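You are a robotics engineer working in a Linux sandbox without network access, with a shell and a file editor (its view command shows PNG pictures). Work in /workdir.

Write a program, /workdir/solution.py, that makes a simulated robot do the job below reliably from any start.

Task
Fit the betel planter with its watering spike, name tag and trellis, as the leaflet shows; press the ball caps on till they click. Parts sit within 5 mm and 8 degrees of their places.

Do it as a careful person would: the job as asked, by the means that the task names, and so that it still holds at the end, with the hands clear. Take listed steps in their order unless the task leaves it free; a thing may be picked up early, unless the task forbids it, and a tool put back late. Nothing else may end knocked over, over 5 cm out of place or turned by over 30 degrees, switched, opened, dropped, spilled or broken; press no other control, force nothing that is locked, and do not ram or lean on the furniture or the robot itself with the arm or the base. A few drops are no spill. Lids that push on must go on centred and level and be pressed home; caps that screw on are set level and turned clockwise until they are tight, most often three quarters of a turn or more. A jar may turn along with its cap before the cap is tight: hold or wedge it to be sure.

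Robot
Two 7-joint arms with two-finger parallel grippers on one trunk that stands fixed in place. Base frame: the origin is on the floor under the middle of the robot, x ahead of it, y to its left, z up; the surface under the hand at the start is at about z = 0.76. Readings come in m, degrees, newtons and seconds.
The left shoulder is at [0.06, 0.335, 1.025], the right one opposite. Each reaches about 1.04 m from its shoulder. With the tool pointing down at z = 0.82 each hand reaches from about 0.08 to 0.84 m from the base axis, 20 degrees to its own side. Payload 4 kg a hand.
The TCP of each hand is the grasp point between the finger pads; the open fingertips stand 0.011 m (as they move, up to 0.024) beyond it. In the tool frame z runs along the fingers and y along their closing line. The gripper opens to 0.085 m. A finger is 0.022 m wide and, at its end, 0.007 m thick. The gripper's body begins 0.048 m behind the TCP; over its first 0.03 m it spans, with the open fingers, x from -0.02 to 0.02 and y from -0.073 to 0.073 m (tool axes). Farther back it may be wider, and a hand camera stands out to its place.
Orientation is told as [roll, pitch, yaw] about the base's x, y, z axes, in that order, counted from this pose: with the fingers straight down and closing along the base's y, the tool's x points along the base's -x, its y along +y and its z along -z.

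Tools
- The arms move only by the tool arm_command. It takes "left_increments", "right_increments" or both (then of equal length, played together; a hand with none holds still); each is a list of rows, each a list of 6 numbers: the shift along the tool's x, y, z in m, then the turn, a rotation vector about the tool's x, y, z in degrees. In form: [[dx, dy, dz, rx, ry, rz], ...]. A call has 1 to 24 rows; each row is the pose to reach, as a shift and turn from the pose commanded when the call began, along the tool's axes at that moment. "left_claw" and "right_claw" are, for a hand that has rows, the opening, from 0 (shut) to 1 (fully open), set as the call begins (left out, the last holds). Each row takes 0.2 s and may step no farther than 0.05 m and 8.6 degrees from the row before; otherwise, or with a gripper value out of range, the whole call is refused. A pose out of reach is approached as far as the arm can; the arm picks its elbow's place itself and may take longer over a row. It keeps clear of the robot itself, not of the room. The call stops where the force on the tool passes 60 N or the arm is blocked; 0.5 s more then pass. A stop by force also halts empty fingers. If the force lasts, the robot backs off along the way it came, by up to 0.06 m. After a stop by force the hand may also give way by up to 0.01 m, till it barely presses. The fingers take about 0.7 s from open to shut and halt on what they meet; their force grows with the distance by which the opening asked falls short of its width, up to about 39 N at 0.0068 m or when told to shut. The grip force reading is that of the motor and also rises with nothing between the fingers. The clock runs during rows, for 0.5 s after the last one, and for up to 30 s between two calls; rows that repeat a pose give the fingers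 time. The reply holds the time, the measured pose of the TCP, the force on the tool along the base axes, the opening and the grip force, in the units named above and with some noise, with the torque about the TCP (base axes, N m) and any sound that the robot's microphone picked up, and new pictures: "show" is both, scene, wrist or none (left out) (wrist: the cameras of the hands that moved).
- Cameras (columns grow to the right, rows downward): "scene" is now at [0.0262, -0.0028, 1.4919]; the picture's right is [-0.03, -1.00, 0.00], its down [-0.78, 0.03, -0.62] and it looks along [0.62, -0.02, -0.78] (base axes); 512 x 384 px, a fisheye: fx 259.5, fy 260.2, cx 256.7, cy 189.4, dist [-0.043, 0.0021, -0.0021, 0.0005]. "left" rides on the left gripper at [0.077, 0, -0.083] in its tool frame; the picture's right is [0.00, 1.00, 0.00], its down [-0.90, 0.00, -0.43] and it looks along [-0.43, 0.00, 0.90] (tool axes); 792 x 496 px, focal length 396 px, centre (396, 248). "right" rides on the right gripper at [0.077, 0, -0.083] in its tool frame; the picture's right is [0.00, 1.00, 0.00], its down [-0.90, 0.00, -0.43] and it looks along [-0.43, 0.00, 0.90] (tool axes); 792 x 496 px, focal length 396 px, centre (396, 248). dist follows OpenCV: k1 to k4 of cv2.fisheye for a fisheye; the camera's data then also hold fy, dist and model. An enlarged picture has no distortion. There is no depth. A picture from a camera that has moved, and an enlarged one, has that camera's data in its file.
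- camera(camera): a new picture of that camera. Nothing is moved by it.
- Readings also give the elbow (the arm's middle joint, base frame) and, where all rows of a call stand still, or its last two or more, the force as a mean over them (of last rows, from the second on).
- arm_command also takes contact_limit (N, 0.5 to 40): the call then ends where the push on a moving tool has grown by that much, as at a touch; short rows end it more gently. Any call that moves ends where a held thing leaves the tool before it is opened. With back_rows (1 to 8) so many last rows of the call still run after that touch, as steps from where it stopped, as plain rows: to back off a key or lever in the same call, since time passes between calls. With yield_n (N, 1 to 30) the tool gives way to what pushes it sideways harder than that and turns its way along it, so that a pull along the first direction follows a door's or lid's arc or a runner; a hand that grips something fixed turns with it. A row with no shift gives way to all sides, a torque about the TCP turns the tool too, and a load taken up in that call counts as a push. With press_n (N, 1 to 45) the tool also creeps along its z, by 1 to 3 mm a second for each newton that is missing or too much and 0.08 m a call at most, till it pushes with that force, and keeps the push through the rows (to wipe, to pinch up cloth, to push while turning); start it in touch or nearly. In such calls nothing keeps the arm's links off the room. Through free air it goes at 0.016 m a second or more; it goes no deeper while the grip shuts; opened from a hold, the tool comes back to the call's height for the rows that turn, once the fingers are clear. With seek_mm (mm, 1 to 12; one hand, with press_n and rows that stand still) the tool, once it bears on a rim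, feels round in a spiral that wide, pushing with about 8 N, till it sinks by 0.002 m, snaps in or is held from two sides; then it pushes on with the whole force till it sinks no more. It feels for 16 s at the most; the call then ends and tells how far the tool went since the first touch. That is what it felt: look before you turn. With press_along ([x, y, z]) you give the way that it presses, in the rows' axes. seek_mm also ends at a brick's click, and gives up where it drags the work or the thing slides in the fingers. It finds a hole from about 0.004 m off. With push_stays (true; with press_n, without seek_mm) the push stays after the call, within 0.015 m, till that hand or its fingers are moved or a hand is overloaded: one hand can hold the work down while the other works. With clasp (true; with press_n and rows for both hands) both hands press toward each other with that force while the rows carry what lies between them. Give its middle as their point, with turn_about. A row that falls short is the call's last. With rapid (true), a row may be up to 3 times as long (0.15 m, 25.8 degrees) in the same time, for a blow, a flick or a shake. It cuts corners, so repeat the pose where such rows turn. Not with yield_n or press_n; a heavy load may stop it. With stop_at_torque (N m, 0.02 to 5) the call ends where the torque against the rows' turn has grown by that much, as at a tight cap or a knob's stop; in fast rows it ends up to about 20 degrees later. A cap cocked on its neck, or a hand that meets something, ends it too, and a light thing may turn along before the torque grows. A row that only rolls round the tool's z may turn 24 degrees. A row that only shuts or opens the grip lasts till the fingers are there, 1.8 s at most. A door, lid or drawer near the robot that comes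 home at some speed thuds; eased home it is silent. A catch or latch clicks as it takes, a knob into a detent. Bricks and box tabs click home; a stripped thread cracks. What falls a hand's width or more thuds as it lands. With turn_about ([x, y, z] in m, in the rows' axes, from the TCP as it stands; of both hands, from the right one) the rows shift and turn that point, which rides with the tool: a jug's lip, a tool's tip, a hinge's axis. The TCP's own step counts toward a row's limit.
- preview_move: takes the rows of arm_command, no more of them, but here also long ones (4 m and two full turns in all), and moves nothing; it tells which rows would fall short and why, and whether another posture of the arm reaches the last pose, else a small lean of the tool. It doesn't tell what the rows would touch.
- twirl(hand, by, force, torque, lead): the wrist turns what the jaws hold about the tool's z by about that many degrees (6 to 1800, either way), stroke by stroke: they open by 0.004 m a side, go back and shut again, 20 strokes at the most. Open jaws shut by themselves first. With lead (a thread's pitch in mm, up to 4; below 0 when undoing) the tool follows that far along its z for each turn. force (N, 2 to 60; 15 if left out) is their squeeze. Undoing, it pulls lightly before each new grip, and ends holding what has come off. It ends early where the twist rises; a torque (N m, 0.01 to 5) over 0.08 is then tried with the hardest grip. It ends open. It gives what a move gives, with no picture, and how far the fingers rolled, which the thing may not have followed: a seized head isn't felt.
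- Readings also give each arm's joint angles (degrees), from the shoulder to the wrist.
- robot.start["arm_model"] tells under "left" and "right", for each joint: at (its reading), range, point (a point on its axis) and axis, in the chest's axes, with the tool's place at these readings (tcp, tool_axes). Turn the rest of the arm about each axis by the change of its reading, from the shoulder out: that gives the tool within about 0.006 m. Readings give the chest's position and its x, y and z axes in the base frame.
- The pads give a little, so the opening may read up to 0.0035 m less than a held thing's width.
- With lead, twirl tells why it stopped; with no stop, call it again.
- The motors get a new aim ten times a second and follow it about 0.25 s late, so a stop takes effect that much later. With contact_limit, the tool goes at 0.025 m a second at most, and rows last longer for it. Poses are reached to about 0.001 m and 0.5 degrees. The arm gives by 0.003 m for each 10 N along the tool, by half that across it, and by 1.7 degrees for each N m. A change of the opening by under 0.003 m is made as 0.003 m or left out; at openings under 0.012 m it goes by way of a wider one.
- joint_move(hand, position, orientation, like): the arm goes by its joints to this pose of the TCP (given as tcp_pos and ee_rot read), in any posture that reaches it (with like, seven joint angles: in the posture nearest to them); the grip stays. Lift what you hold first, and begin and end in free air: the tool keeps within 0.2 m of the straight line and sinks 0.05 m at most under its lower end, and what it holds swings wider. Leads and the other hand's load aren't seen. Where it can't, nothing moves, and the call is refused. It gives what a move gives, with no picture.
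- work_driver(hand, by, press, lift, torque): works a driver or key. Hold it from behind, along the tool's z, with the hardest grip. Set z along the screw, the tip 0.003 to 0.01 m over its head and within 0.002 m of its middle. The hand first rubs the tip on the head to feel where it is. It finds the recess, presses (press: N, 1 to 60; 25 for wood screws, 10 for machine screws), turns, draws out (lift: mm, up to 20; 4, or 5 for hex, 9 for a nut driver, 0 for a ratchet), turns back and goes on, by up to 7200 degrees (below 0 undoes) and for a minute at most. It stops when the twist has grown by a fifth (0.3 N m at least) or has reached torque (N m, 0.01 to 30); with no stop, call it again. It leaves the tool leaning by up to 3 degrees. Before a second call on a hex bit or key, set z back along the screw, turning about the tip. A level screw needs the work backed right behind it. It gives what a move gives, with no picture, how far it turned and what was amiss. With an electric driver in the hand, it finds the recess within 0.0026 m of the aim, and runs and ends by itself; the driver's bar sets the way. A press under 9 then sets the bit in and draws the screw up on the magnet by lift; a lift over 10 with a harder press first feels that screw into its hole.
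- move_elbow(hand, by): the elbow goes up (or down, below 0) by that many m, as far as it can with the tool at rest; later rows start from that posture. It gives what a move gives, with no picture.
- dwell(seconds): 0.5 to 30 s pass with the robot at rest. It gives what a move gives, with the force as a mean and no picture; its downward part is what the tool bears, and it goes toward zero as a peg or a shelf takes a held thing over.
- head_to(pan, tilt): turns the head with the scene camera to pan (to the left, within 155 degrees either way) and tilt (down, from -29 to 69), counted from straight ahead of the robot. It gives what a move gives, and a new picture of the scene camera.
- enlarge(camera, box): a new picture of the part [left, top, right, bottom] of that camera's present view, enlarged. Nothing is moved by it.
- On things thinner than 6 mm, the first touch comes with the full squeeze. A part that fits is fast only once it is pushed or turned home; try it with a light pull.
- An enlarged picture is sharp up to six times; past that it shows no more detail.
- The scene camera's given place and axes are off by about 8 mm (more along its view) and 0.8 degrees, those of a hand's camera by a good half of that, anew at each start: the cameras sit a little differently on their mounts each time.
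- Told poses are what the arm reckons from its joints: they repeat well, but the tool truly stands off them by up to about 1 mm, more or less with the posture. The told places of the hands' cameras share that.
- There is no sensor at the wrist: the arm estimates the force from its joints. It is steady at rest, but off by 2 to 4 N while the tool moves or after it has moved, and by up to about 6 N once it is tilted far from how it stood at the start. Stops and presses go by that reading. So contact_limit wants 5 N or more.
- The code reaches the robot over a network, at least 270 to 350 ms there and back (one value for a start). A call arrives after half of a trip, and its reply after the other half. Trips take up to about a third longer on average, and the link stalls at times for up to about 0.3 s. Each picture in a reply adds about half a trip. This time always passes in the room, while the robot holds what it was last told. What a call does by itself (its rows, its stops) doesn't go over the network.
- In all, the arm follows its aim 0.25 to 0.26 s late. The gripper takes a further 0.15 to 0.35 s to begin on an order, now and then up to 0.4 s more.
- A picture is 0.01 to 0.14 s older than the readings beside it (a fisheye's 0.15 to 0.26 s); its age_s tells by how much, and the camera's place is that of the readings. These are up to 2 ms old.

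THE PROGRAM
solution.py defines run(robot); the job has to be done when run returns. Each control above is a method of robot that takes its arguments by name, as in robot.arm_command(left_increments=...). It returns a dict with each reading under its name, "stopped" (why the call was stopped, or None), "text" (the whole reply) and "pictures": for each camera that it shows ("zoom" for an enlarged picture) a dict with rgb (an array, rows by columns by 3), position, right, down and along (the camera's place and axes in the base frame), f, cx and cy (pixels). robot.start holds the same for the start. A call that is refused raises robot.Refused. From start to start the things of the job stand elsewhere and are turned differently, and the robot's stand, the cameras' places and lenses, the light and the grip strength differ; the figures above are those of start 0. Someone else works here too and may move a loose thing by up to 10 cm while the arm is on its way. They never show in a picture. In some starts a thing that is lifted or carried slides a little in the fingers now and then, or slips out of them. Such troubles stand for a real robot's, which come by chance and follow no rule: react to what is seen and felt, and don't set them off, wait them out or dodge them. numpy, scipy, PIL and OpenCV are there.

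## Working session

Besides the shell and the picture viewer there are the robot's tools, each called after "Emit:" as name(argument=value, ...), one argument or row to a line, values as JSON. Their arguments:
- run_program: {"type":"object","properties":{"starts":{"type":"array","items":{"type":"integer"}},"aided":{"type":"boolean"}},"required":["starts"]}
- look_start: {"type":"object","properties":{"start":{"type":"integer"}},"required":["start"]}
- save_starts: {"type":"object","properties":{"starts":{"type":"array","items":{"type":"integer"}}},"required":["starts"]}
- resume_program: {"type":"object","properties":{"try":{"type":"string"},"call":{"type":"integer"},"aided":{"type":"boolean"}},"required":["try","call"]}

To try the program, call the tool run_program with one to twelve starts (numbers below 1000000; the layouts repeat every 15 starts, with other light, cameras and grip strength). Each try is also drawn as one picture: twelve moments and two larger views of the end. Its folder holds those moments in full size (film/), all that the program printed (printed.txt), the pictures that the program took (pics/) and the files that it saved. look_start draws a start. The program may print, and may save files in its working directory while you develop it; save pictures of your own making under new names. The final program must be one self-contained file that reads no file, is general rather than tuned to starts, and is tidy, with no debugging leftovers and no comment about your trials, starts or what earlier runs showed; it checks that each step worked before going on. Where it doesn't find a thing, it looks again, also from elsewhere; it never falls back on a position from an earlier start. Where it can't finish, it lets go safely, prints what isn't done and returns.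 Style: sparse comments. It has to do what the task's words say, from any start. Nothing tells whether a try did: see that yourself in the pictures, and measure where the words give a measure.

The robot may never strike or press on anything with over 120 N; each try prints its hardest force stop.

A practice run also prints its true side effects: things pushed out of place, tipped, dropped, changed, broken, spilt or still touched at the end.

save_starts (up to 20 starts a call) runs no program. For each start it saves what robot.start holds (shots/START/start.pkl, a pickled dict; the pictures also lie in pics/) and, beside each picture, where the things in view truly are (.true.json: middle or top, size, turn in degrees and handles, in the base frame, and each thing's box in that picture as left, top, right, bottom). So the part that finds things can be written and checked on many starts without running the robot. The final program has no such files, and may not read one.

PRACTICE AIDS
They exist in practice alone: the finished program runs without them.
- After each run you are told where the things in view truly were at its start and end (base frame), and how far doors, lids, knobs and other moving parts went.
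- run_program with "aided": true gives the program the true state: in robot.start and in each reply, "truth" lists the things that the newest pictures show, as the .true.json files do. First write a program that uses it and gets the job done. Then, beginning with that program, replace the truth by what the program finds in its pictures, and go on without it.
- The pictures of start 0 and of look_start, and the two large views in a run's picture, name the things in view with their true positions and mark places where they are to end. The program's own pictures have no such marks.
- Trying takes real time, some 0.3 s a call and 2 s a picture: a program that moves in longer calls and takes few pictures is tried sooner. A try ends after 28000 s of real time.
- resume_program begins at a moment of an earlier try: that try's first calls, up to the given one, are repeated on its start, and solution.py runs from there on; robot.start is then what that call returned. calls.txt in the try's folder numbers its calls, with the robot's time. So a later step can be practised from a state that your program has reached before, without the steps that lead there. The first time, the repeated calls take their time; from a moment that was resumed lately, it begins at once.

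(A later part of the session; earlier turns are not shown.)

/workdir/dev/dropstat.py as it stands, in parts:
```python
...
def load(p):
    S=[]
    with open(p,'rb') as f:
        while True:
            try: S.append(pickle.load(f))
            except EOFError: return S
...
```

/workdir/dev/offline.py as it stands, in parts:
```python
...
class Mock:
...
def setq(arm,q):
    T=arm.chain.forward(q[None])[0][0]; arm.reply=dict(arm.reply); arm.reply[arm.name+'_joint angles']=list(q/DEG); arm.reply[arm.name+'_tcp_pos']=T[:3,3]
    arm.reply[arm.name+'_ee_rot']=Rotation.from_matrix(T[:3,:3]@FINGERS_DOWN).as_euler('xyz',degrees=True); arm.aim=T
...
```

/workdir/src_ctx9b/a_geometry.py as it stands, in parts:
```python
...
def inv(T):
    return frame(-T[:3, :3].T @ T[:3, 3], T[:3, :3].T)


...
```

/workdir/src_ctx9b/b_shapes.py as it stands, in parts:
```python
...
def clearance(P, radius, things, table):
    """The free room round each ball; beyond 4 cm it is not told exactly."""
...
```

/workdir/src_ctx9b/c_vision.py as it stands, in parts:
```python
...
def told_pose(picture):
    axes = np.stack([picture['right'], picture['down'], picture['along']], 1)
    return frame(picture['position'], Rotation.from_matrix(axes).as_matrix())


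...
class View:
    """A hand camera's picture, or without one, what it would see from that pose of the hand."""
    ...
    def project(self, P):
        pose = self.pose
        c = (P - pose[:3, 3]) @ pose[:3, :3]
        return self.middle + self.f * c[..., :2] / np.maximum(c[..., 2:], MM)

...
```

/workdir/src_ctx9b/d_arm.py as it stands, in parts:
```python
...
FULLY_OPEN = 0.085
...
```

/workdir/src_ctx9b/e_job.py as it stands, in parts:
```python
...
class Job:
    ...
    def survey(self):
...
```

Emit:
run_program(
  starts=[1024,1025,1026,1027,1028,1029,1030,1031,1032,1033,1034,1035],
  aided=false,
)

```text
start 1024: the program ran to its end; ended at 672 s after 350 calls; force stops 0; side effects: none; picture: runs/041_start1024/film.png
truly, at the start (base frame, m): betel planter middle [0.634, 0.058, 0.854], turned -150.0 degrees; long cane middle [0.716, 0.415, 0.839], turned -93.0 degrees; rung middle [0.552, -0.238, 0.782], turned -86.0 degrees; short cane middle [0.626, 0.419, 0.812], turned -93.0 degrees; long cane middle [0.712, 0.33, 0.839], turned -93.0 degrees; rung middle [0.612, -0.234, 0.782], turned -86.0 degrees; short cane middle [0.622, 0.334, 0.812], turned -93.0 degrees; watering spike middle [0.701, -0.358, 0.802], turned 140.0 degrees; name tag middle [0.69, -0.289, 0.807], turned -86.0 degrees; ball cap middle [0.574, 0.387, 0.78], turned 154.0 degrees; ball cap middle [0.579, 0.242, 0.78], turned 86.0 degrees; rung board middle [0.622, -0.233, 0.782], turned -86.0 degrees
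truly, at the end (base frame, m): betel planter middle [0.634, 0.058, 0.854], turned -150.0 degrees; long cane middle [0.569, 0.02, 0.921], turned -153.0 degrees; rung middle [0.635, 0.058, 1.042], turned -151.0 degrees; short cane middle [0.569, 0.02, 1.012], turned -152.0 degrees; long cane middle [0.699, 0.096, 0.921], turned -122.0 degrees; rung middle [0.634, 0.059, 0.964], turned 30.0 degrees; short cane middle [0.7, 0.095, 1.012], turned -78.0 degrees; watering spike middle [0.651, 0.103, 0.839], turned 175.0 degrees; name tag middle [0.588, 0.071, 0.839], turned 30.0 degrees; ball cap middle [0.569, 0.02, 1.062], turned -156.0 degrees; ball cap middle [0.7, 0.095, 1.062], turned 167.0 degrees

start 1025: the program ran to its end; ended at 930 s after 468 calls; force stops 0; side effects: none; picture: runs/041_start1025/film.png
truly, at the start (base frame, m): betel planter middle [0.707, 0.107, 0.854], turned 34.0 degrees; long cane middle [0.662, 0.517, 0.839], turned -89.0 degrees; rung middle [0.548, -0.192, 0.782], turned -87.0 degrees; short cane middle [0.572, 0.515, 0.812], turned -89.0 degrees; long cane middle [0.664, 0.432, 0.839], turned -89.0 degrees; rung middle [0.608, -0.189, 0.782], turned -87.0 degrees; short cane middle [0.574, 0.43, 0.812], turned -89.0 degrees; watering spike middle [0.687, -0.092, 0.802], turned -156.0 degrees; name tag middle [0.686, -0.246, 0.807], turned -87.0 degrees; ball cap middle [0.621, 0.291, 0.78], turned -103.0 degrees; rung board middle [0.618, -0.189, 0.782], turned -87.0 degrees
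truly, at the end (base frame, m): betel planter middle [0.707, 0.107, 0.854], turned 34.0 degrees; long cane middle [0.645, 0.065, 0.921], turned -161.0 degrees; rung middle [0.707, 0.107, 1.042], turned -146.0 degrees; short cane middle [0.645, 0.065, 1.012], turned 141.0 degrees; long cane middle [0.769, 0.149, 0.921], turned -130.0 degrees; rung middle [0.708, 0.106, 0.964], turned -146.0 degrees; short cane middle [0.769, 0.149, 1.012], turned -132.0 degrees; watering spike middle [0.694, 0.063, 0.839], turned -128.0 degrees; ball cap middle [0.645, 0.065, 1.062], turned 107.0 degrees; ball cap middle [0.769, 0.149, 1.062], turned 133.0 degrees

start 1026: the program ran to its end; ended at 676 s after 345 calls; force stops 0; side effects: none; picture: runs/041_start1026/film.png
truly, at the start (base frame, m): betel planter middle [0.659, 0.16, 0.854], turned -16.0 degrees; long cane middle [0.672, 0.565, 0.839], turned -86.0 degrees; rung middle [0.577, -0.16, 0.782], turned -75.0 degrees; short cane middle [0.583, 0.559, 0.812], turned -86.0 degrees; long cane middle [0.678, 0.48, 0.839], turned -86.0 degrees; rung middle [0.635, -0.144, 0.782], turned -75.0 degrees; short cane middle [0.588, 0.474, 0.812], turned -86.0 degrees; watering spike middle [0.597, -0.007, 0.802], turned 102.0 degrees; name tag middle [0.723, -0.182, 0.807], turned -75.0 degrees; ball cap middle [0.677, 0.608, 0.78], turned -155.0 degrees; ball cap middle [0.637, 0.545, 0.78], turned 175.0 degrees; cane board middle [0.618, 0.476, 0.775], turned -86.0 degrees; rung board middle [0.645, -0.142, 0.782], turned -75.0 degrees
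truly, at the end (base frame, m): betel planter middle [0.659, 0.16, 0.854], turned -16.0 degrees; long cane middle [0.587, 0.182, 0.921], turned -148.0 degrees; rung middle [0.66, 0.161, 1.042], turned -16.0 degrees; short cane middle [0.587, 0.182, 1.013], turned -160.0 degrees; long cane middle [0.731, 0.139, 0.921], turned -133.0 degrees; rung middle [0.66, 0.161, 0.964], turned -16.0 degrees; short cane middle [0.732, 0.139, 1.012], turned -89.0 degrees; watering spike middle [0.616, 0.142, 0.839], turned 130.0 degrees; name tag middle [0.682, 0.118, 0.839], turned -16.0 degrees; ball cap middle [0.588, 0.182, 1.062], turned 102.0 degrees; ball cap middle [0.732, 0.139, 1.062], turned -179.0 degrees

start 1027: the program ran to its end; ended at 1316 s after 776 calls; force stops 0; side effects: none; picture: runs/041_start1027/film.png
truly, at the start (base frame, m): betel planter middle [0.6, 0.056, 0.854], turned -139.0 degrees; long cane middle [0.662, 0.479, 0.839], turned -96.0 degrees; rung middle [0.486, -0.249, 0.782], turned -93.0 degrees; short cane middle [0.573, 0.489, 0.812], turned -96.0 degrees; long cane middle [0.653, 0.395, 0.839], turned -96.0 degrees; rung middle [0.546, -0.252, 0.782], turned -93.0 degrees; short cane middle [0.563, 0.405, 0.812], turned -96.0 degrees; watering spike middle [0.661, -0.208, 0.802], turned -112.0 degrees; name tag middle [0.618, -0.316, 0.807], turned -93.0 degrees; ball cap middle [0.552, 0.359, 0.78], turned 39.0 degrees; ball cap middle [0.439, 0.441, 0.771], turned 66.0 degrees; cane board middle [0.593, 0.402, 0.775], turned -96.0 degrees; rung board middle [0.556, -0.252, 0.782], turned -93.0 degrees
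truly, at the end (base frame, m): betel planter middle [0.601, 0.056, 0.854], turned -139.0 degrees; long cane middle [0.662, 0.479, 0.839], turned -96.0 degrees; rung middle [0.486, -0.249, 0.782], turned -93.0 degrees; short cane middle [0.573, 0.489, 0.812], turned -96.0 degrees; long cane middle [0.653, 0.395, 0.839], turned -96.0 degrees; rung middle [0.546, -0.252, 0.782], turned -93.0 degrees; short cane middle [0.563, 0.405, 0.812], turned -96.0 degrees; watering spike middle [0.607, 0.103, 0.839], turned -67.0 degrees; name tag middle [0.552, 0.058, 0.851], turned -138.0 degrees; ball cap middle [0.552, 0.359, 0.78], turned 39.0 degrees; ball cap middle [0.439, 0.441, 0.771], turned 66.0 degrees
Not finished: the tag does not go in. Not fitted: tag, long cane, long cane, rung, short cane, short cane, rung, cap, cap.

start 1028: the program ran to its end; ended at 779 s after 399 calls; force stops 0; side effects: none; picture: runs/041_start1028/film.png
truly, at the start (base frame, m): betel planter middle [0.594, 0.001, 0.854], turned -35.0 degrees; long cane middle [0.628, 0.426, 0.839], turned -94.0 degrees; rung middle [0.488, -0.349, 0.782], turned -89.0 degrees; short cane middle [0.538, 0.432, 0.812], turned -94.0 degrees; long cane middle [0.623, 0.341, 0.839], turned -94.0 degrees; rung middle [0.548, -0.348, 0.782], turned -89.0 degrees; short cane middle [0.533, 0.347, 0.812], turned -94.0 degrees; watering spike middle [0.639, -0.236, 0.802], turned -152.0 degrees; name tag middle [0.624, -0.407, 0.807], turned -89.0 degrees; ball cap middle [0.637, 0.23, 0.78], turned 106.0 degrees; ball cap middle [0.494, 0.406, 0.78], turned -34.0 degrees; rung board middle [0.558, -0.348, 0.782], turned -89.0 degrees; cane board middle [0.563, 0.345, 0.775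], turned -94.0 degrees
truly, at the end (base frame, m): betel planter middle [0.594, 0.001, 0.854], turned -35.0 degrees; long cane middle [0.532, 0.044, 0.922], turned -159.0 degrees; rung middle [0.594, 0.0, 1.042], turned -35.0 degrees; short cane middle [0.533, 0.043, 1.013], turned -159.0 degrees; long cane middle [0.655, -0.042, 0.921], turned -143.0 degrees; rung middle [0.594, 0.0, 0.964], turned -35.0 degrees; short cane middle [0.656, -0.042, 1.013], turned -82.0 degrees; watering spike middle [0.548, -0.003, 0.839], turned -126.0 degrees; name tag middle [0.603, -0.046, 0.839], turned -35.0 degrees; ball cap middle [0.656, -0.042, 1.062], turned 160.0 degrees; ball cap middle [0.533, 0.043, 1.062], turned 57.0 degrees

start 1029: the program ran to its end; ended at 800 s after 392 calls; force stops 0; side effects: none; picture: runs/041_start1029/film.png
truly, at the start (base frame, m): betel planter middle [0.706, 0.054, 0.854], turned 0.0 degrees; long cane middle [0.676, 0.382, 0.839], turned -89.0 degrees; rung middle [0.56, -0.26, 0.782], turned -78.0 degrees; short cane middle [0.586, 0.381, 0.812], turned -89.0 degrees; long cane middle [0.677, 0.297, 0.839], turned -89.0 degrees; rung middle [0.618, -0.247, 0.782], turned -78.0 degrees; short cane middle [0.587, 0.296, 0.812], turned -89.0 degrees; watering spike middle [0.689, -0.371, 0.802], turned 7.0 degrees; name tag middle [0.704, -0.29, 0.807], turned -78.0 degrees; ball cap middle [0.755, 0.492, 0.771], turned 120.0 degrees; rung board middle [0.628, -0.245, 0.782], turned -78.0 degrees
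truly, at the end (base frame, m): betel planter middle [0.706, 0.054, 0.854], turned 0.0 degrees; long cane middle [0.631, 0.054, 0.921], turned -105.0 degrees; rung middle [0.706, 0.054, 1.042], turned 0.0 degrees; short cane middle [0.631, 0.054, 1.012], turned -149.0 degrees; long cane middle [0.781, 0.054, 0.921], turned -74.0 degrees; rung middle [0.707, 0.054, 0.964], turned 0.0 degrees; short cane middle [0.781, 0.054, 1.012], turned -61.0 degrees; watering spike middle [0.669, 0.025, 0.839], turned 19.0 degrees; name tag middle [0.74, 0.02, 0.839], turned 0.0 degrees; ball cap middle [0.781, 0.054, 1.062], turned -73.0 degrees; ball cap middle [0.631, 0.054, 1.062], turned 108.0 degrees

start 1030: the program ran to its end; ended at 2333 s after 1006 calls; force stops 0; side effects: trellis board l tipped; trellis ball1 on the floor; trellis board l on the floor; thali was pushed out of place; trellis board l is still touched; trellis ball0 is still touched; picture: runs/041_start1030/film.png
truly, at the start (base frame, m): betel planter middle [0.653, 0.004, 0.854], turned 39.0 degrees; long cane middle [0.618, 0.43, 0.839], turned -89.0 degrees; rung middle [0.521, -0.349, 0.782], turned -93.0 degrees; short cane middle [0.528, 0.429, 0.812], turned -89.0 degrees; long cane middle [0.619, 0.345, 0.839], turned -89.0 degrees; rung middle [0.581, -0.351, 0.782], turned -93.0 degrees; short cane middle [0.529, 0.344, 0.812], turned -89.0 degrees; watering spike middle [0.689, -0.415, 0.802], turned -93.0 degrees; name tag middle [0.653, -0.415, 0.807], turned -93.0 degrees; ball cap middle [0.484, 0.446, 0.78], turned -97.0 degrees; ball cap middle [0.567, 0.215, 0.78], turned 108.0 degrees; cane board middle [0.559, 0.344, 0.775], turned -89.0 degrees
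truly, at the end (base frame, m): betel planter middle [0.653, 0.004, 0.854], turned 39.0 degrees; long cane middle [0.596, -0.044, 0.922], turned -41.0 degrees; rung middle [0.653, 0.005, 1.042], turned -141.0 degrees; short cane middle [0.596, -0.044, 1.013], turned -117.0 degrees; long cane middle [0.711, 0.051, 0.922], turned -109.0 degrees; rung middle [0.653, 0.004, 0.964], turned -140.0 degrees; short cane middle [0.712, 0.052, 1.013], turned -65.0 degrees
Not finished: no loose cap is to be seen. Not fitted: cap, cap.

start 1031: the program ran to its end; ended at 641 s after 349 calls; force stops 0; side effects: none; picture: runs/041_start1031/film.png
truly, at the start (base frame, m): betel planter middle [0.672, 0.143, 0.854], turned 127.0 degrees; long cane middle [0.631, 0.533, 0.839], turned -90.0 degrees; rung middle [0.516, -0.147, 0.782], turned -89.0 degrees; short cane middle [0.541, 0.532, 0.812], turned -90.0 degrees; long cane middle [0.632, 0.448, 0.839], turned -90.0 degrees; rung middle [0.576, -0.146, 0.782], turned -89.0 degrees; short cane middle [0.542, 0.447, 0.812], turned -90.0 degrees; watering spike middle [0.682, -0.031, 0.802], turned 58.0 degrees; name tag middle [0.652, -0.205, 0.807], turned -89.0 degrees; ball cap middle [0.491, 0.379, 0.78], turned 168.0 degrees; ball cap middle [0.6, 0.392, 0.78], turned -103.0 degrees; cane board middle [0.572, 0.447, 0.775], turned -90.0 degrees; rung board middle [0.586, -0.146, 0.782], turned -89.0 degrees
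truly, at the end (base frame, m): betel planter middle [0.672, 0.143, 0.854], turned 127.0 degrees; long cane middle [0.627, 0.202, 0.921], turned -142.0 degrees; rung middle [0.672, 0.144, 1.042], turned -53.0 degrees; short cane middle [0.627, 0.202, 1.013], turned -142.0 degrees; long cane middle [0.718, 0.084, 0.921], turned -112.0 degrees; rung middle [0.673, 0.143, 0.964], turned -53.0 degrees; short cane middle [0.718, 0.084, 1.012], turned -82.0 degrees; watering spike middle [0.718, 0.132, 0.839], turned 111.0 degrees; name tag middle [0.679, 0.191, 0.839], turned -53.0 degrees; ball cap middle [0.627, 0.203, 1.062], turned -134.0 degrees; ball cap middle [0.718, 0.084, 1.062], turned 148.0 degrees

start 1032: the program ran to its end; ended at 715 s after 362 calls; force stops 0; side effects: none; picture: runs/041_start1032/film.png
truly, at the start (base frame, m): betel planter middle [0.659, 0.08, 0.854], turned 18.0 degrees; long cane middle [0.628, 0.455, 0.839], turned -94.0 degrees; rung middle [0.485, -0.215, 0.782], turned -91.0 degrees; short cane middle [0.538, 0.461, 0.812], turned -94.0 degrees; long cane middle [0.622, 0.37, 0.839], turned -94.0 degrees; rung middle [0.545, -0.216, 0.782], turned -91.0 degrees; short cane middle [0.533, 0.376, 0.812], turned -94.0 degrees; watering spike middle [0.697, -0.295, 0.774], turned -69.0 degrees; name tag middle [0.619, -0.277, 0.807], turned -91.0 degrees; ball cap middle [0.577, 0.35, 0.78], turned -13.0 degrees; ball cap middle [0.658, 0.3, 0.78], turned -9.0 degrees; cane board middle [0.562, 0.374, 0.775], turned -94.0 degrees; rung board middle [0.555, -0.216, 0.782], turned -91.0 degrees
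truly, at the end (base frame, m): betel planter middle [0.659, 0.08, 0.854], turned 18.0 degrees; long cane middle [0.587, 0.056, 0.921], turned -151.0 degrees; rung middle [0.659, 0.079, 1.042], turned -162.0 degrees; short cane middle [0.588, 0.056, 1.012], turned -165.0 degrees; long cane middle [0.73, 0.103, 0.921], turned -106.0 degrees; rung middle [0.658, 0.079, 0.964], turned 18.0 degrees; short cane middle [0.73, 0.103, 1.012], turned -75.0 degrees; watering spike middle [0.634, 0.04, 0.839], turned 2.0 degrees; name tag middle [0.702, 0.058, 0.839], turned -162.0 degrees; ball cap middle [0.588, 0.056, 1.062], turned 96.0 degrees; ball cap middle [0.73, 0.103, 1.062], turned 115.0 degrees

start 1033: the program ran to its end; ended at 670 s after 348 calls; force stops 0; side effects: none; picture: runs/041_start1033/film.png
truly, at the start (base frame, m): betel planter middle [0.654, 0.158, 0.854], turned -20.0 degrees; long cane middle [0.69, 0.55, 0.839], turned -83.0 degrees; rung middle [0.536, -0.174, 0.782], turned -88.0 degrees; short cane middle [0.6, 0.54, 0.812], turned -83.0 degrees; long cane middle [0.7, 0.466, 0.839], turned -83.0 degrees; rung middle [0.596, -0.171, 0.782], turned -88.0 degrees; short cane middle [0.611, 0.455, 0.812], turned -83.0 degrees; watering spike middle [0.707, -0.144, 0.802], turned -22.0 degrees; name tag middle [0.673, -0.228, 0.807], turned -88.0 degrees; ball cap middle [0.492, 0.526, 0.775], turned -176.0 degrees; ball cap middle [0.58, 0.332, 0.78], turned 106.0 degrees; rung board middle [0.606, -0.171, 0.782], turned -88.0 degrees; cane board middle [0.64, 0.459, 0.775], turned -83.0 degrees
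truly, at the end (base frame, m): betel planter middle [0.654, 0.158, 0.854], turned -20.0 degrees; long cane middle [0.584, 0.183, 0.921], turned -118.0 degrees; rung middle [0.655, 0.158, 1.042], turned -20.0 degrees; short cane middle [0.584, 0.183, 1.012], turned -117.0 degrees; long cane middle [0.725, 0.133, 0.921], turned -132.0 degrees; rung middle [0.654, 0.158, 0.964], turned -20.0 degrees; short cane middle [0.725, 0.133, 1.012], turned -87.0 degrees; watering spike middle [0.611, 0.142, 0.839], turned -16.0 degrees; name tag middle [0.674, 0.115, 0.839], turned -20.0 degrees; ball cap middle [0.584, 0.183, 1.062], turned 169.0 degrees; ball cap middle [0.725, 0.133, 1.062], turned 172.0 degrees

start 1034: the program ran to its end; ended at 673 s after 358 calls; force stops 0; side effects: none; picture: runs/041_start1034/film.png
truly, at the start (base frame, m): betel planter middle [0.657, 0.154, 0.854], turned -93.0 degrees; long cane middle [0.693, 0.562, 0.839], turned -97.0 degrees; rung middle [0.577, -0.156, 0.782], turned -97.0 degrees; short cane middle [0.603, 0.573, 0.812], turned -97.0 degrees; long cane middle [0.682, 0.477, 0.839], turned -97.0 degrees; rung middle [0.636, -0.164, 0.782], turned -97.0 degrees; short cane middle [0.592, 0.489, 0.812], turned -97.0 degrees; watering spike middle [0.737, -0.265, 0.802], turned 156.0 degrees; name tag middle [0.703, -0.232, 0.807], turned -97.0 degrees; ball cap middle [0.734, 0.319, 0.771], turned 40.0 degrees; ball cap middle [0.602, 0.407, 0.78], turned -147.0 degrees; rung board middle [0.646, -0.165, 0.782], turned -97.0 degrees; cane board middle [0.622, 0.485, 0.775], turned -97.0 degrees
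truly, at the end (base frame, m): betel planter middle [0.657, 0.154, 0.854], turned -93.0 degrees; long cane middle [0.652, 0.078, 0.921], turned 178.0 degrees; rung middle [0.656, 0.153, 1.042], turned -93.0 degrees; short cane middle [0.652, 0.078, 1.012], turned -176.0 degrees; long cane middle [0.661, 0.228, 0.921], turned -131.0 degrees; rung middle [0.657, 0.153, 0.964], turned -93.0 degrees; short cane middle [0.661, 0.228, 1.012], turned -139.0 degrees; watering spike middle [0.628, 0.19, 0.839], turned -162.0 degrees; name tag middle [0.621, 0.122, 0.839], turned -93.0 degrees; ball cap middle [0.661, 0.228, 1.062], turned -157.0 degrees; ball cap middle [0.652, 0.078, 1.062], turned -175.0 degrees

start 1035: the program ran to its end; ended at 752 s after 397 calls; force stops 0; side effects: none; picture: runs/041_start1035/film.png
truly, at the start (base frame, m): betel planter middle [0.612, -0.053, 0.854], turned -61.0 degrees; long cane middle [0.615, 0.346, 0.839], turned -91.0 degrees; rung middle [0.525, -0.373, 0.782], turned -86.0 degrees; short cane middle [0.525, 0.348, 0.812], turned -91.0 degrees; long cane middle [0.613, 0.261, 0.839], turned -91.0 degrees; rung middle [0.585, -0.369, 0.782], turned -86.0 degrees; short cane middle [0.523, 0.263, 0.812], turned -91.0 degrees; watering spike middle [0.45, -0.431, 0.794], turned 64.0 degrees; name tag middle [0.664, -0.423, 0.807], turned -86.0 degrees; ball cap middle [0.567, 0.162, 0.78], turned 145.0 degrees; ball cap middle [0.479, 0.41, 0.78], turned -30.0 degrees; cane board middle [0.553, 0.263, 0.775], turned -91.0 degrees; rung board middle [0.595, -0.368, 0.782], turned -86.0 degrees; fresh betel leaf middle [0.821, 0.354, 0.765], its own corners [[0.797, 0.298, 0.764], [0.855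, 0.304, 0.765], [0.825, 0.42, 0.764], [0.821, 0.419, 0.764]], 100% lying open
truly, at the end (base frame, m): betel planter middle [0.612, -0.053, 0.854], turned -61.0 degrees; long cane middle [0.575, 0.012, 0.921], turned -151.0 degrees; rung middle [0.612, -0.053, 1.042], turned -61.0 degrees; short cane middle [0.576, 0.012, 1.012], turned -167.0 degrees; long cane middle [0.649, -0.119, 0.921], turned -151.0 degrees; rung middle [0.612, -0.054, 0.964], turned -61.0 degrees; short cane middle [0.649, -0.119, 1.012], turned -76.0 degrees; watering spike middle [0.569, -0.037, 0.839], turned 63.0 degrees; name tag middle [0.599, -0.1, 0.839], turned -61.0 degrees; ball cap middle [0.649, -0.119, 1.062], turned 7.0 degrees; ball cap middle [0.576, 0.012, 1.062], turned 97.0 degrees
```

```bash
cd /workdir && ls runs/041_start1030 runs/041_start1030/film; ls runs/041_start1030/pics | wc -l; cat runs/041_start1030/printed.txt; head -c 600 runs/041_start1030/calls.txt; grep -v "s joint_move$\|s camera$\|s arm_command$" runs/041_start1030/calls.txt | head -30
```

```text
runs/041_start1030:
calls.txt
film
film.png
pics
printed.txt
solution.py

runs/041_start1030/film:
00_0s.png
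01_55s.png
02_128s.png
03_196s.png
04_307s.png
05_494s.png
06_778s.png
07_1033s.png
08_1318s.png
09_1553s.png
10_1915s.png
11_2333s.png
542
Not finished: no loose cap is to be seen. Not fitted: cap, cap.
1 3.5 s joint_move
2 7.1 s joint_move
3 10.7 s joint_move
4 11.7 s arm_command
5 16.1 s joint_move
6 20.5 s joint_move
7 24.9 s joint_move
8 25.2 s camera
9 29.6 s joint_move
10 29.9 s camera
11 32.7 s joint_move
12 35.2 s joint_move
13 35.6 s camera
14 38.8 s joint_move
15 41.9 s joint_move
16 42.1 s camera
17 46.0 s joint_move
18 49.5 s joint_move
19 49.8 s camera
20 52.4 s joint_move
21 54.6 s joint_move
22 56.9 s joint_move
23 57.9 s arm_command
24 60.1 s joint_move
25 62.4 s joint_move
26 62.8 s camera
27 67.1 s joint_move
28 67.4 s camera
29 70.0 s joint_move
30 72.6 s joint_move
31 72.9
```

View /workdir/runs/041_start1030/film.png

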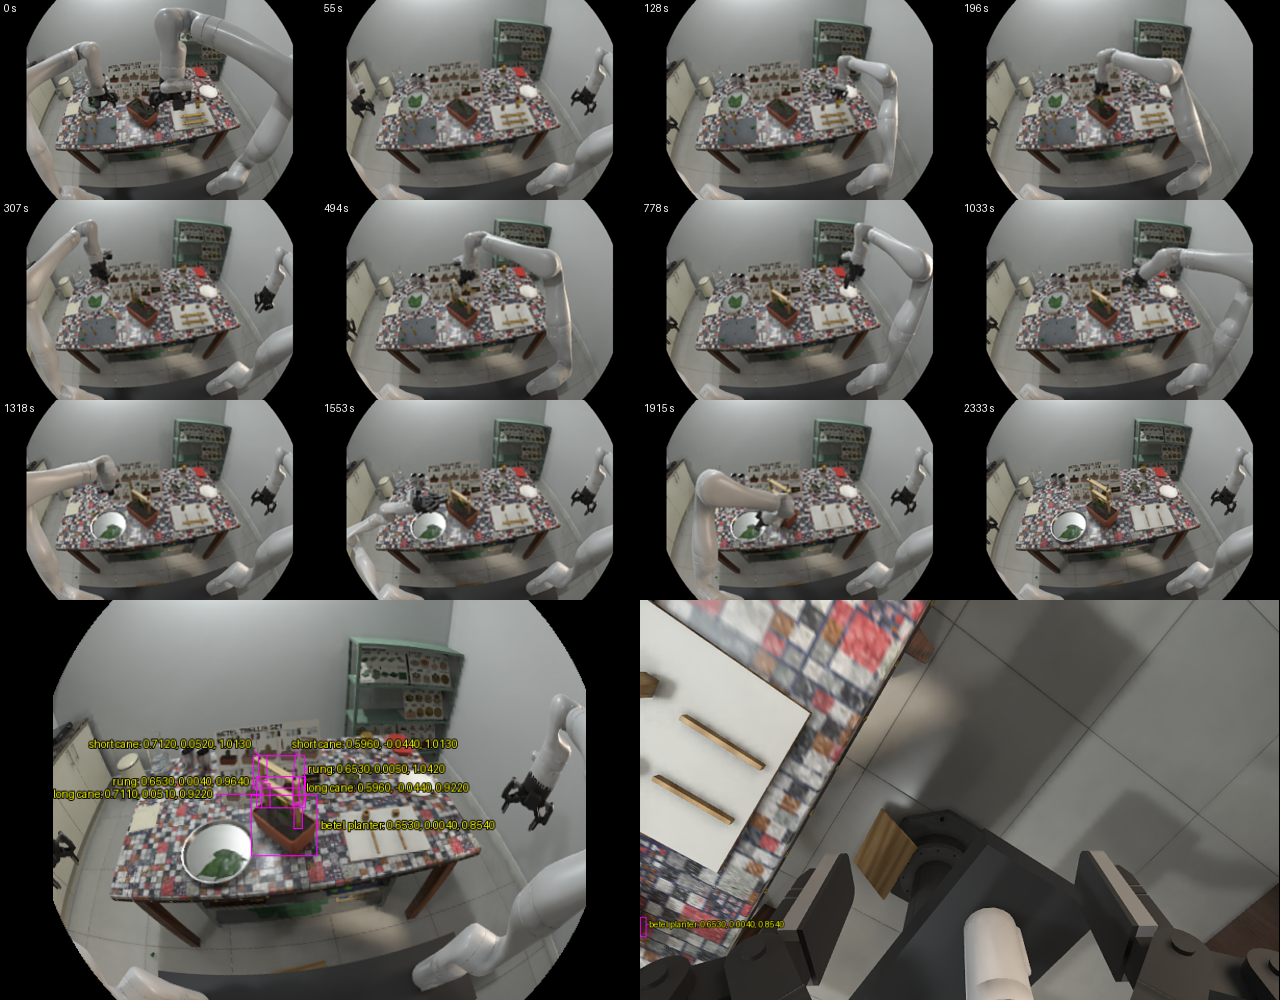

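```bash
cd /workdir && cat dev/mont.py; python - <<'E'
import json,glob,re
calls=[l.split() for l in open('/workdir/runs/041_start1030/calls.txt')]
cams=[c for c in calls if c[3]=='camera']
pics=sorted(glob.glob('/workdir/runs/041_start1030/pics/*.png'),key=lambda p:int(p.split('/')[-1].split('_')[0]))
print(len(cams),len(pics),pics[:6])
for p in pics:
    j=json.load(open(p[:-3]+'json')); n=p.split('/')[-1]
    k=int(n.split('_')[0])
    if 200<k<620: print(n[:-4],calls[k-1][1] if k<=len(calls) else '',[round(x,2) for x in j['position']],end=' | ')
E
```

```text
import sys
from PIL import Image, ImageDraw
import numpy as np
def mont(files, out, cols=2, scale=1.0, rot=False):
    ims=[Image.open(f).convert('RGB') for f in files]
    if rot: ims=[i.rotate(180) for i in ims]
    ims=[i.resize((int(i.width*scale),int(i.height*scale)),Image.LANCZOS) for i in ims]
    w=max(i.width for i in ims); h=max(i.height for i in ims)
    rows=(len(ims)+cols-1)//cols
    M=Image.new('RGB',(w*cols,h*rows))
    for k,(i,f) in enumerate(zip(ims,files)):
        ImageDraw.Draw(i).text((3,3),'/'.join(f.split('/')[-3:]),fill=(255,255,0))
        M.paste(i,((k%cols)*w,(k//cols)*h))
    M.save(out)
if __name__=='__main__':
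    out,cols,scale,rot=sys.argv[1],int(sys.argv[2]),float(sys.argv[3]),int(sys.argv[4])
    mont(sys.argv[5:],out,cols,scale,rot)
268 271 ['/workdir/runs/041_start1030/pics/000_scene.png', '/workdir/runs/041_start1030/pics/000_left.png', '/workdir/runs/041_start1030/pics/000_right.png', '/workdir/runs/041_start1030/pics/011_left.png', '/workdir/runs/041_start1030/pics/013_left.png', '/workdir/runs/041_start1030/pics/018_left.png']
208_left 459.4 [0.52, 0.19, 1.16] | 212_left 471.9 [0.66, 0.09, 1.16] | 215_left 474.5 [0.49, 0.1, 1.16] | 218_left 480.1 [0.7, 0.23, 0.93] | 221_left 487.1 [0.74, 0.17, 0.93] | 223_left 492.4 [0.71, 0.19, 0.89] | 230_left 500.9 [0.4, -0.02, 1.09] | 232_left 503.4 [0.46, -0.13, 1.09] | 235_left 509.2 [0.53, -0.05, 1.09] | 240_left 518.1 [0.48, -0.06, 1.07] | 250_right 534.4 [0.55, -0.34, 1.04] | 252_right 538.7 [0.62, -0.34, 1.04] | 254_right 541.4 [0.58, -0.33, 0.96] | 261_right 551.0 [0.66, 0.06, 1.14] | 264_right 555.2 [0.71, 0.0, 1.14] | 266_right 560.0 [0.59, 0.03, 1.14] | 268_right 562.3 [0.65, -0.05, 1.18] | 270_right 564.5 [0.69, 0.03, 1.13] | 275_right 573.2 [0.67, 0.02, 1.13] | 283_left 589.8 [0.56, 0.36, 1.04] | 285_left 596.2 [0.48, 0.34, 1.04] | 287_left 628.0 [0.54, 0.33, 0.99] | 293_left 636.4 [0.72, 0.09, 1.19] | 295_left 645.7 [0.74, 0.01, 1.19] | 297_left 648.6 [0.75, 0.04, 1.18] | 303_left 664.0 [0.73, 0.04, 1.19] | 308_left 673.0 [0.51, 0.46, 1.04] | 310_left 677.8 [0.53, 0.38, 1.04] | 312_left 680.3 [0.54, 0.44, 0.99] | 321_left 700.9 [0.54, 0.34, 1.16] | 324_left 708.3 [0.7, 0.27, 1.16] | 327_left 714.7 [0.53, 0.24, 1.16] | 331_left 724.7 [0.68, 0.42, 0.97] | 333_left 727.7 [0.72, 0.48, 0.97] | 335_left 730.7 [0.71, 0.43, 0.93] | 345_left 784.3 [0.65, 0.42, 1.16] | 348_left 791.6 [0.72, 0.38, 1.17] | 351_left 794.0 [0.65,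 0.32, 1.16] | 355_left 805.4 [0.54, 0.54, 1.18] | 357_left 808.2 [0.65, 0.42, 1.2] | 360_left 814.1 [0.53, 0.29, 1.17] | 364_left 819.5 [0.65, 0.1, 1.2] | 367_left 825.7 [0.61, 0.13, 1.15] | 374_right 840.1 [0.54, -0.53, 1.18] | 376_right 843.1 [0.65, -0.42, 1.2] | 379_right 849.6 [0.53, -0.29, 1.17] | 383_right 861.0 [0.65, -0.1, 1.2] | 386_right 866.5 [0.61, -0.13, 1.15] | 395_left 885.9 [0.79, 0.34, 0.97] | 397_left 889.2 [0.74, 0.28, 0.97] | 399_left 896.6 [0.77, 0.29, 0.92] | 407_left 944.4 [0.65, 0.42, 1.16] | 411_left 949.7 [0.72, 0.38, 1.17] | 414_left 954.3 [0.65, 0.32, 1.16] | 418_left 961.5 [0.54, 0.54, 1.18] | 420_left 964.2 [0.66, 0.42, 1.2] | 423_left 970.0 [0.53, 0.29, 1.17] | 426_left 975.5 [0.65, 0.1, 1.2] | 429_left 980.3 [0.61, 0.13, 1.15] | 437_right 997.2 [0.54, -0.54, 1.18] | 439_right 1004.6 [0.65, -0.42, 1.2] | 442_right 1010.6 [0.53, -0.29, 1.17] | 445_right 1016.1 [0.65, -0.1, 1.2] | 448_right 1023.8 [0.61, -0.13, 1.15] | 457_left 1043.6 [0.78, 0.36, 0.97] | 459_left 1077.0 [0.71, 0.33, 0.97] | 461_left 1081.5 [0.74, 0.34, 0.92] | 468_left 1093.4 [0.64, 0.42, 1.16] | 471_left 1099.2 [0.72, 0.38, 1.17] | 474_left 1103.3 [0.65, 0.32, 1.16] | 479_left 1113.4 [0.54, 0.54, 1.18] | 481_left 1116.8 [0.66, 0.42, 1.2] | 484_left 1122.4 [0.53, 0.29, 1.17] | 487_left 1127.3 [0.66, 0.1, 1.2] | 490_left 1134.7 [0.61, 0.13, 1.15] | 497_right 1151.6 [0.54, -0.54, 1.18] | 499_right 1155.6 [0.65, -0.42, 1.2] | 502_right 1161.1 [0.53, -0.29, 1.17] | 506_right 1171.0 [0.65, -0.1, 1.2] | 509_right 1176.5 [0.61, -0.13, 1.15] | 518_left 1225.9 [0.76, 0.28, 0.94] | 520_left 1230.1 [0.7, 0.25, 0.92] | 522_left 1235.3 [0.74, 0.29, 0.89] | 529_left 1246.1 [0.64, 0.42, 1.16] | 532_left 1252.9 [0.72, 0.38, 1.17] | 535_left 1261.9 [0.65, 0.32, 1.16] | 539_left 1271.4 [0.54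, 0.54, 1.18] | 541_left 1276.1 [0.66, 0.42, 1.2] | 544_left 1283.5 [0.53, 0.29, 1.17] | 547_left 1318.2 [0.66, 0.1, 1.2] | 551_left 1329.7 [0.61, 0.13, 1.15] | 558_right 1340.8 [0.54, -0.54, 1.18] | 560_right 1348.3 [0.65, -0.42, 1.2] | 563_right 1355.2 [0.53, -0.29, 1.17] | 566_right 1362.2 [0.65, -0.1, 1.2] | 569_right 1369.6 [0.61, -0.13, 1.15] | 578_left 1389.7 [0.79, 0.21, 0.94] | 580_left 1393.4 [0.73, 0.18, 0.92] | 582_left 1395.8 [0.77, 0.22, 0.89] | 595_left 1434.3 [0.66, 0.27, 1.16] | 597_left 1436.4 [0.72, 0.21, 1.17] | 600_left 1441.0 [0.64, 0.18, 1.16] | 606_left 1453.4 [0.78, 0.34, 0.97] | 608_left 1456.7 [0.73, 0.3, 0.97] | 610_left 1459.8 [0.76, 0.32, 0.93] | 
```

```bash
cd /workdir/runs/041_start1030/pics && python /workdir/dev/mont.py /tmp/s.png 4 0.5 0 $(for n in 312 321 324 331 333 335 345 348 395 397 399 407 457 459 461 468; do ls ${n}_left.png; done)
```

```text
(no output)
```

View /tmp/s.png

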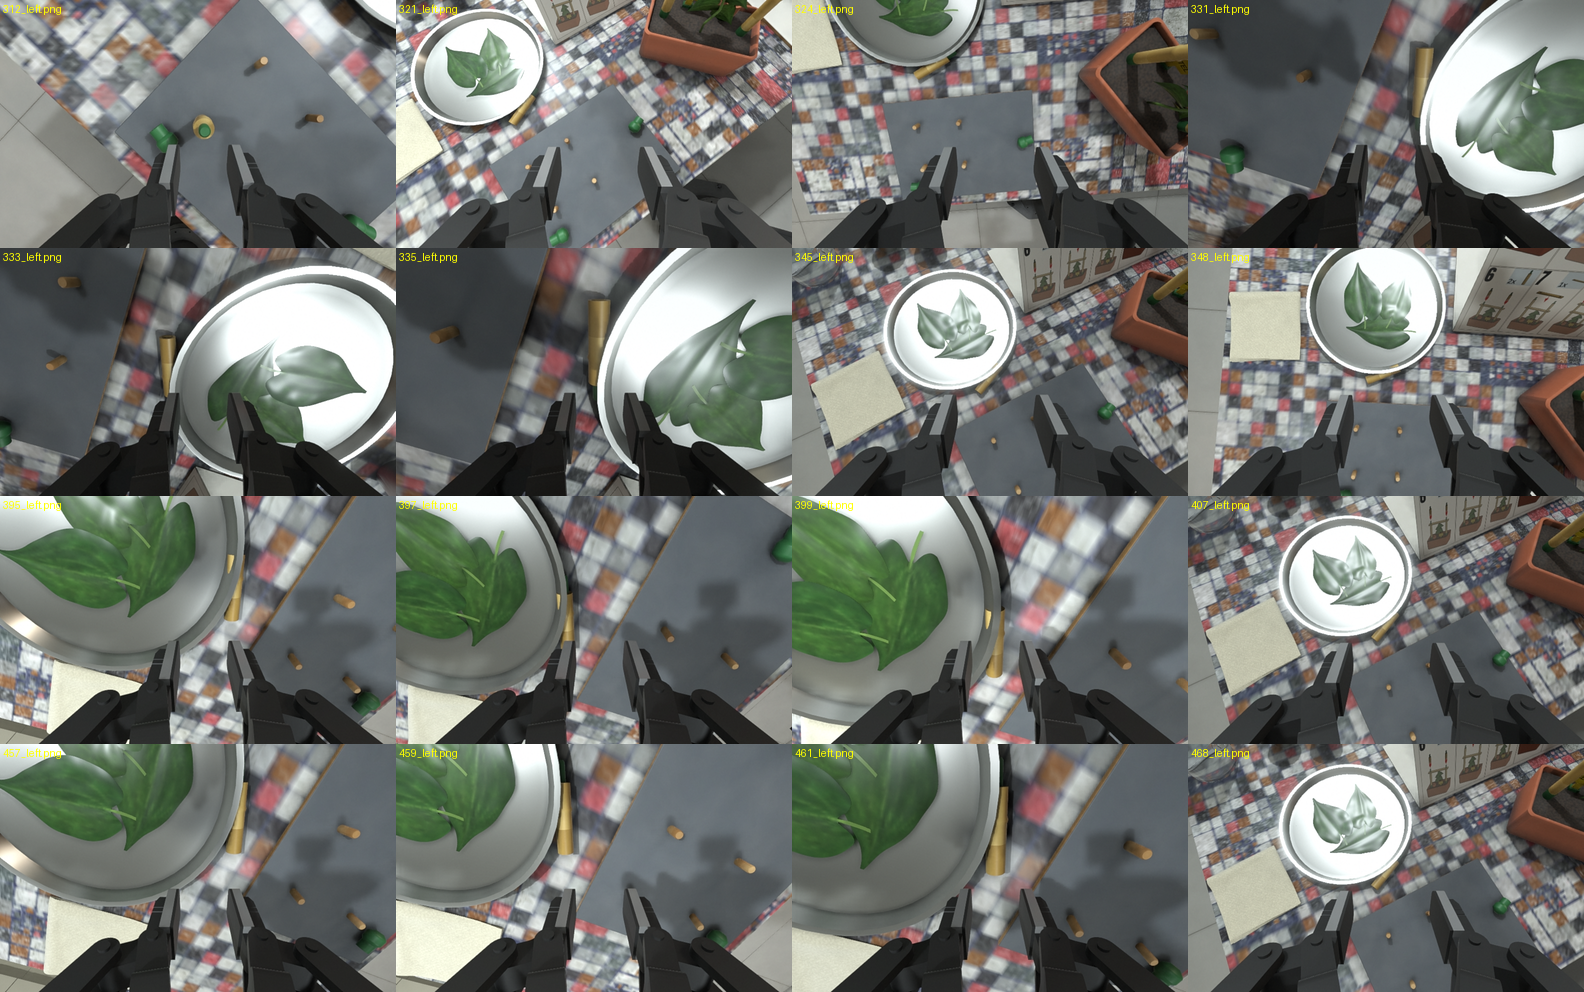

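```bash
cd /workdir/runs/041_start1030/pics && python /workdir/dev/mont.py /tmp/s.png 4 0.5 0 $(for n in 471 474 518 520 522 529 532 535 578 580 582 595 597 606 610 ; do ls ${n}_left.png; done); ls | grep png | sort -n | awk -F_ '$1>=500 && $1<=660' | tr '\n' ' '; sed -n 490,530p ../calls.txt | tr '\n' ';'
```

```text
502_right.png 506_right.png 509_right.png 518_left.png 520_left.png 522_left.png 529_left.png 532_left.png 535_left.png 539_left.png 541_left.png 544_left.png 547_left.png 551_left.png 558_right.png 560_right.png 563_right.png 566_right.png 569_right.png 578_left.png 580_left.png 582_left.png 595_left.png 597_left.png 600_left.png 606_left.png 608_left.png 610_left.png 624_left.png 626_left.png 629_left.png 632_left.png 635_left.png 642_left.png 644_left.png 647_left.png 652_left.png 654_left.png 490 1134.7 s joint_move;491 1137.2 s joint_move;492 1137.5 s camera;493 1140.8 s joint_move;494 1143.9 s joint_move;495 1144.2 s camera;496 1148.0 s joint_move;497 1151.6 s joint_move;498 1151.8 s camera;499 1155.6 s joint_move;500 1157.8 s joint_move;501 1160.1 s joint_move;502 1161.1 s arm_command;503 1163.4 s joint_move;504 1166.3 s joint_move;505 1166.6 s camera;506 1171.0 s joint_move;507 1171.3 s camera;508 1174.0 s joint_move;509 1176.5 s joint_move;510 1176.8 s camera;511 1180.1 s joint_move;512 1183.1 s joint_move;513 1183.5 s camera;514 1187.3 s joint_move;515 1190.9 s joint_move;516 1191.2 s camera;517 1223.7 s joint_move;518 1225.9 s joint_move;519 1228.3 s joint_move;520 1230.1 s arm_command;521 1232.6 s joint_move;522 1235.3 s joint_move;523 1237.3 s joint_move;524 1237.6 s camera;525 1240.1 s arm_command;526 1240.4 s camera;527 1242.3 s arm_command;528 1242.6 s camera;529 1246.1 s arm_command;530 1247.7 s arm_command;
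```

View /tmp/s.png

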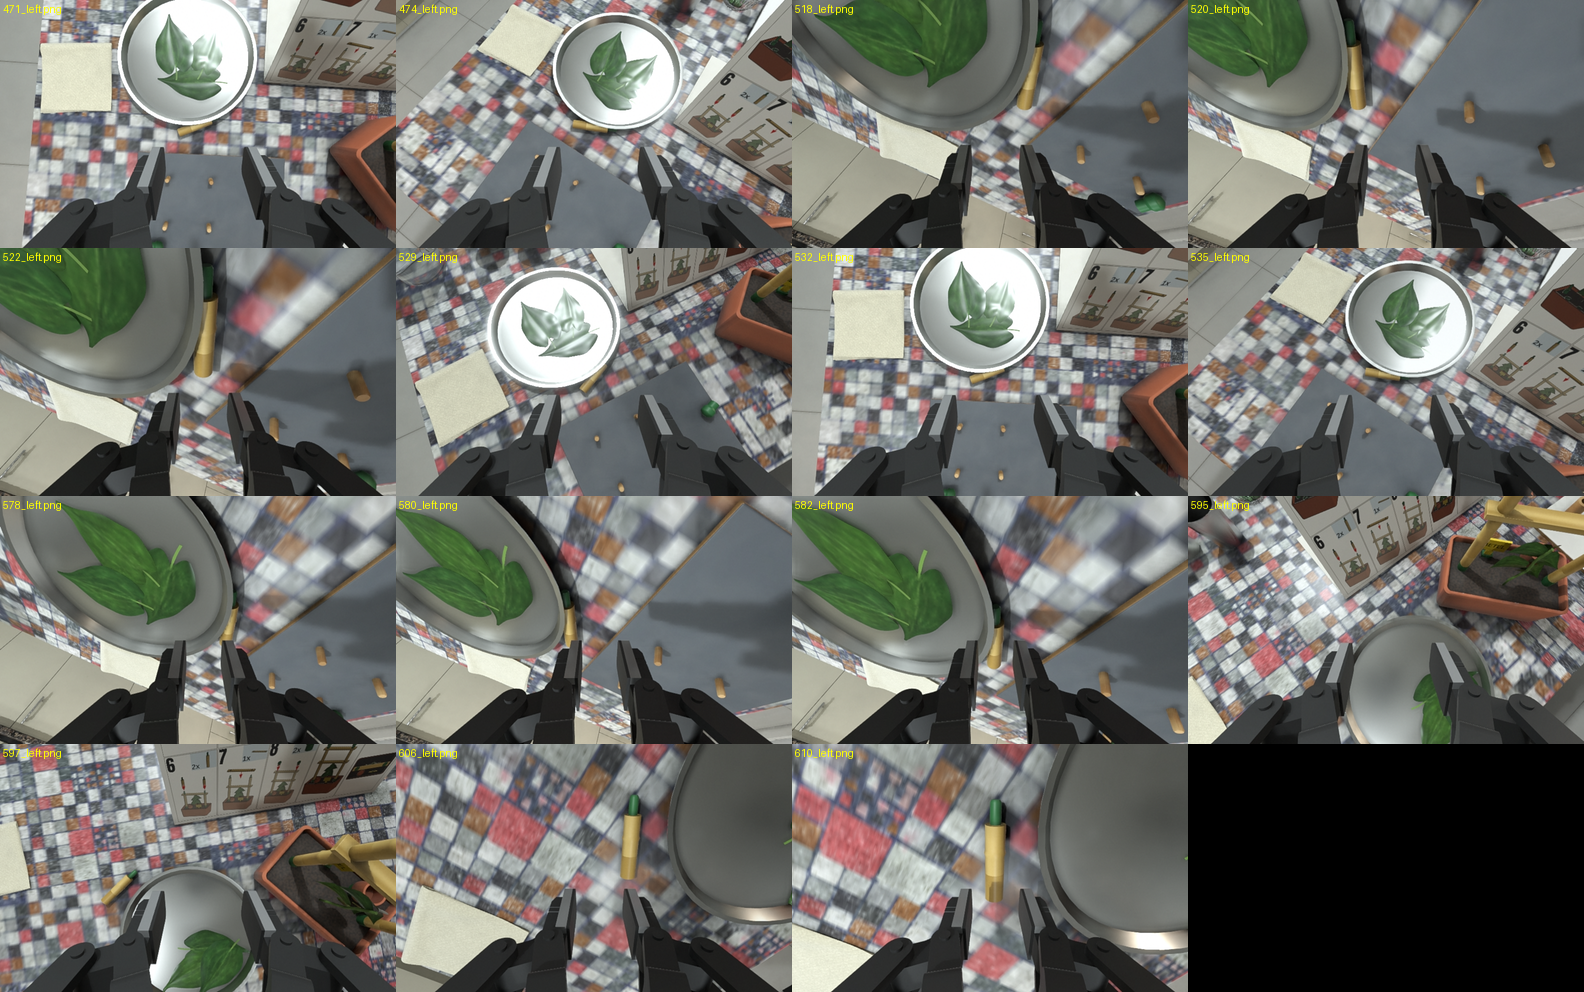

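```bash
cd /workdir && cat > dev/replay.py <<'E'
# survey of a run of the final build, from its pictures alone
exec(open('/workdir/dev/offline.py').read().split("\nif __name__")[0])
def pics_of(run):
    return sorted([p for p in glob.glob(run+'/pics/*.png') if 'scene' not in p],key=lambda p:int(os.path.basename(p).split('_')[0]))
def picture(path):
    j=json.load(open(path[:-3]+'json')); j['rgb']=np.array(Image.open(path).convert('RGB'))
    for k in ('position','right','down','along'): j[k]=np.array(j[k])
    return j
def view_at(job,path,gap=FULLY_OPEN):
    arm=job.left if 'left' in path else job.right; p=picture(path)
    return View(arm.camera,told_pose(p)@inv(arm.camera.on_hand),gap,p)
def surveyed(run,n=0):
    job=Job(Mock(0)); P=[p for p in pics_of(run) if not os.path.basename(p).startswith('000')]
    for a in job.arms: setq(a,np.radians([-58,1,-13,95,1,78,-10]))
    tours={a.name:[view_at(job,p) for p in P[:10] if a.name in p] for a in job.arms}
    job.tour=lambda arm:tours[arm.name]; job.survey(); job.views=tours['left']+tours['right']
    return job
def map_image(job):
    c=job.world.cloth; G=np.moveaxis(np.indices((400,900)),0,-1)*c.CELL+c.CORNER
    im=np.zeros((400,900,3),'u1'); im[c.bare>0]=(90,160,90); im[c.strange>-0.008]=(60,60,200); im[c.strange>0]=(40,40,250)
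    im[clearance(np.dstack([G,np.full(G.shape[:2],0.764)]),0,job.world.solids,0)<0]=(200,200,200)
    return im
def top_view(job,view,z=0.0):
    c=job.world.cloth; G=np.moveaxis(np.indices((400,900)),0,-1)*c.CELL+c.CORNER
    return cv2.remap(view.rgb[...,::-1],view.project(np.dstack([G,np.full(G.shape[:2],job.world.table+z)])).astype('f4'),None,cv2.INTER_LINEAR)
E
cat runs/041_start1030/pics/011_left.json | head -c 600; cat > /tmp/t.py <<'E'
exec(open('/workdir/dev/replay.py').read())
job=surveyed('/workdir/runs/041_start1030'); c=job.world.cloth
ims=[map_image(job)]
for v in job.views[:5]:
    im=top_view(job,v).copy()
    for m,col in ((c.strange>0,(0,0,255)),(c.bare>0,(0,255,0))):
        cv2.drawContours(im,cv2.findContours(m.astype('u1'),cv2.RETR_LIST,cv2.CHAIN_APPROX_NONE)[0],-1,col,1)
    ims.append(im)
ims=[np.ascontiguousarray(i[::-1,::-1][:,:520]) for i in ims]
cv2.imwrite('/tmp/s.png',np.vstack([np.hstack(ims[:3]),np.hstack(ims[3:])]))
E
python /tmp/t.py
```

```text
{"position": [0.544, 0.5349, 1.18], "right": [0.9391, -0.3436, 0.0], "down": [-0.3222, -0.8807, 0.3471], "along": [-0.1192, -0.326, -0.9379], "f": 395.9, "cx": 396.0, "cy": 248.0, "age_s": 0.124}
```

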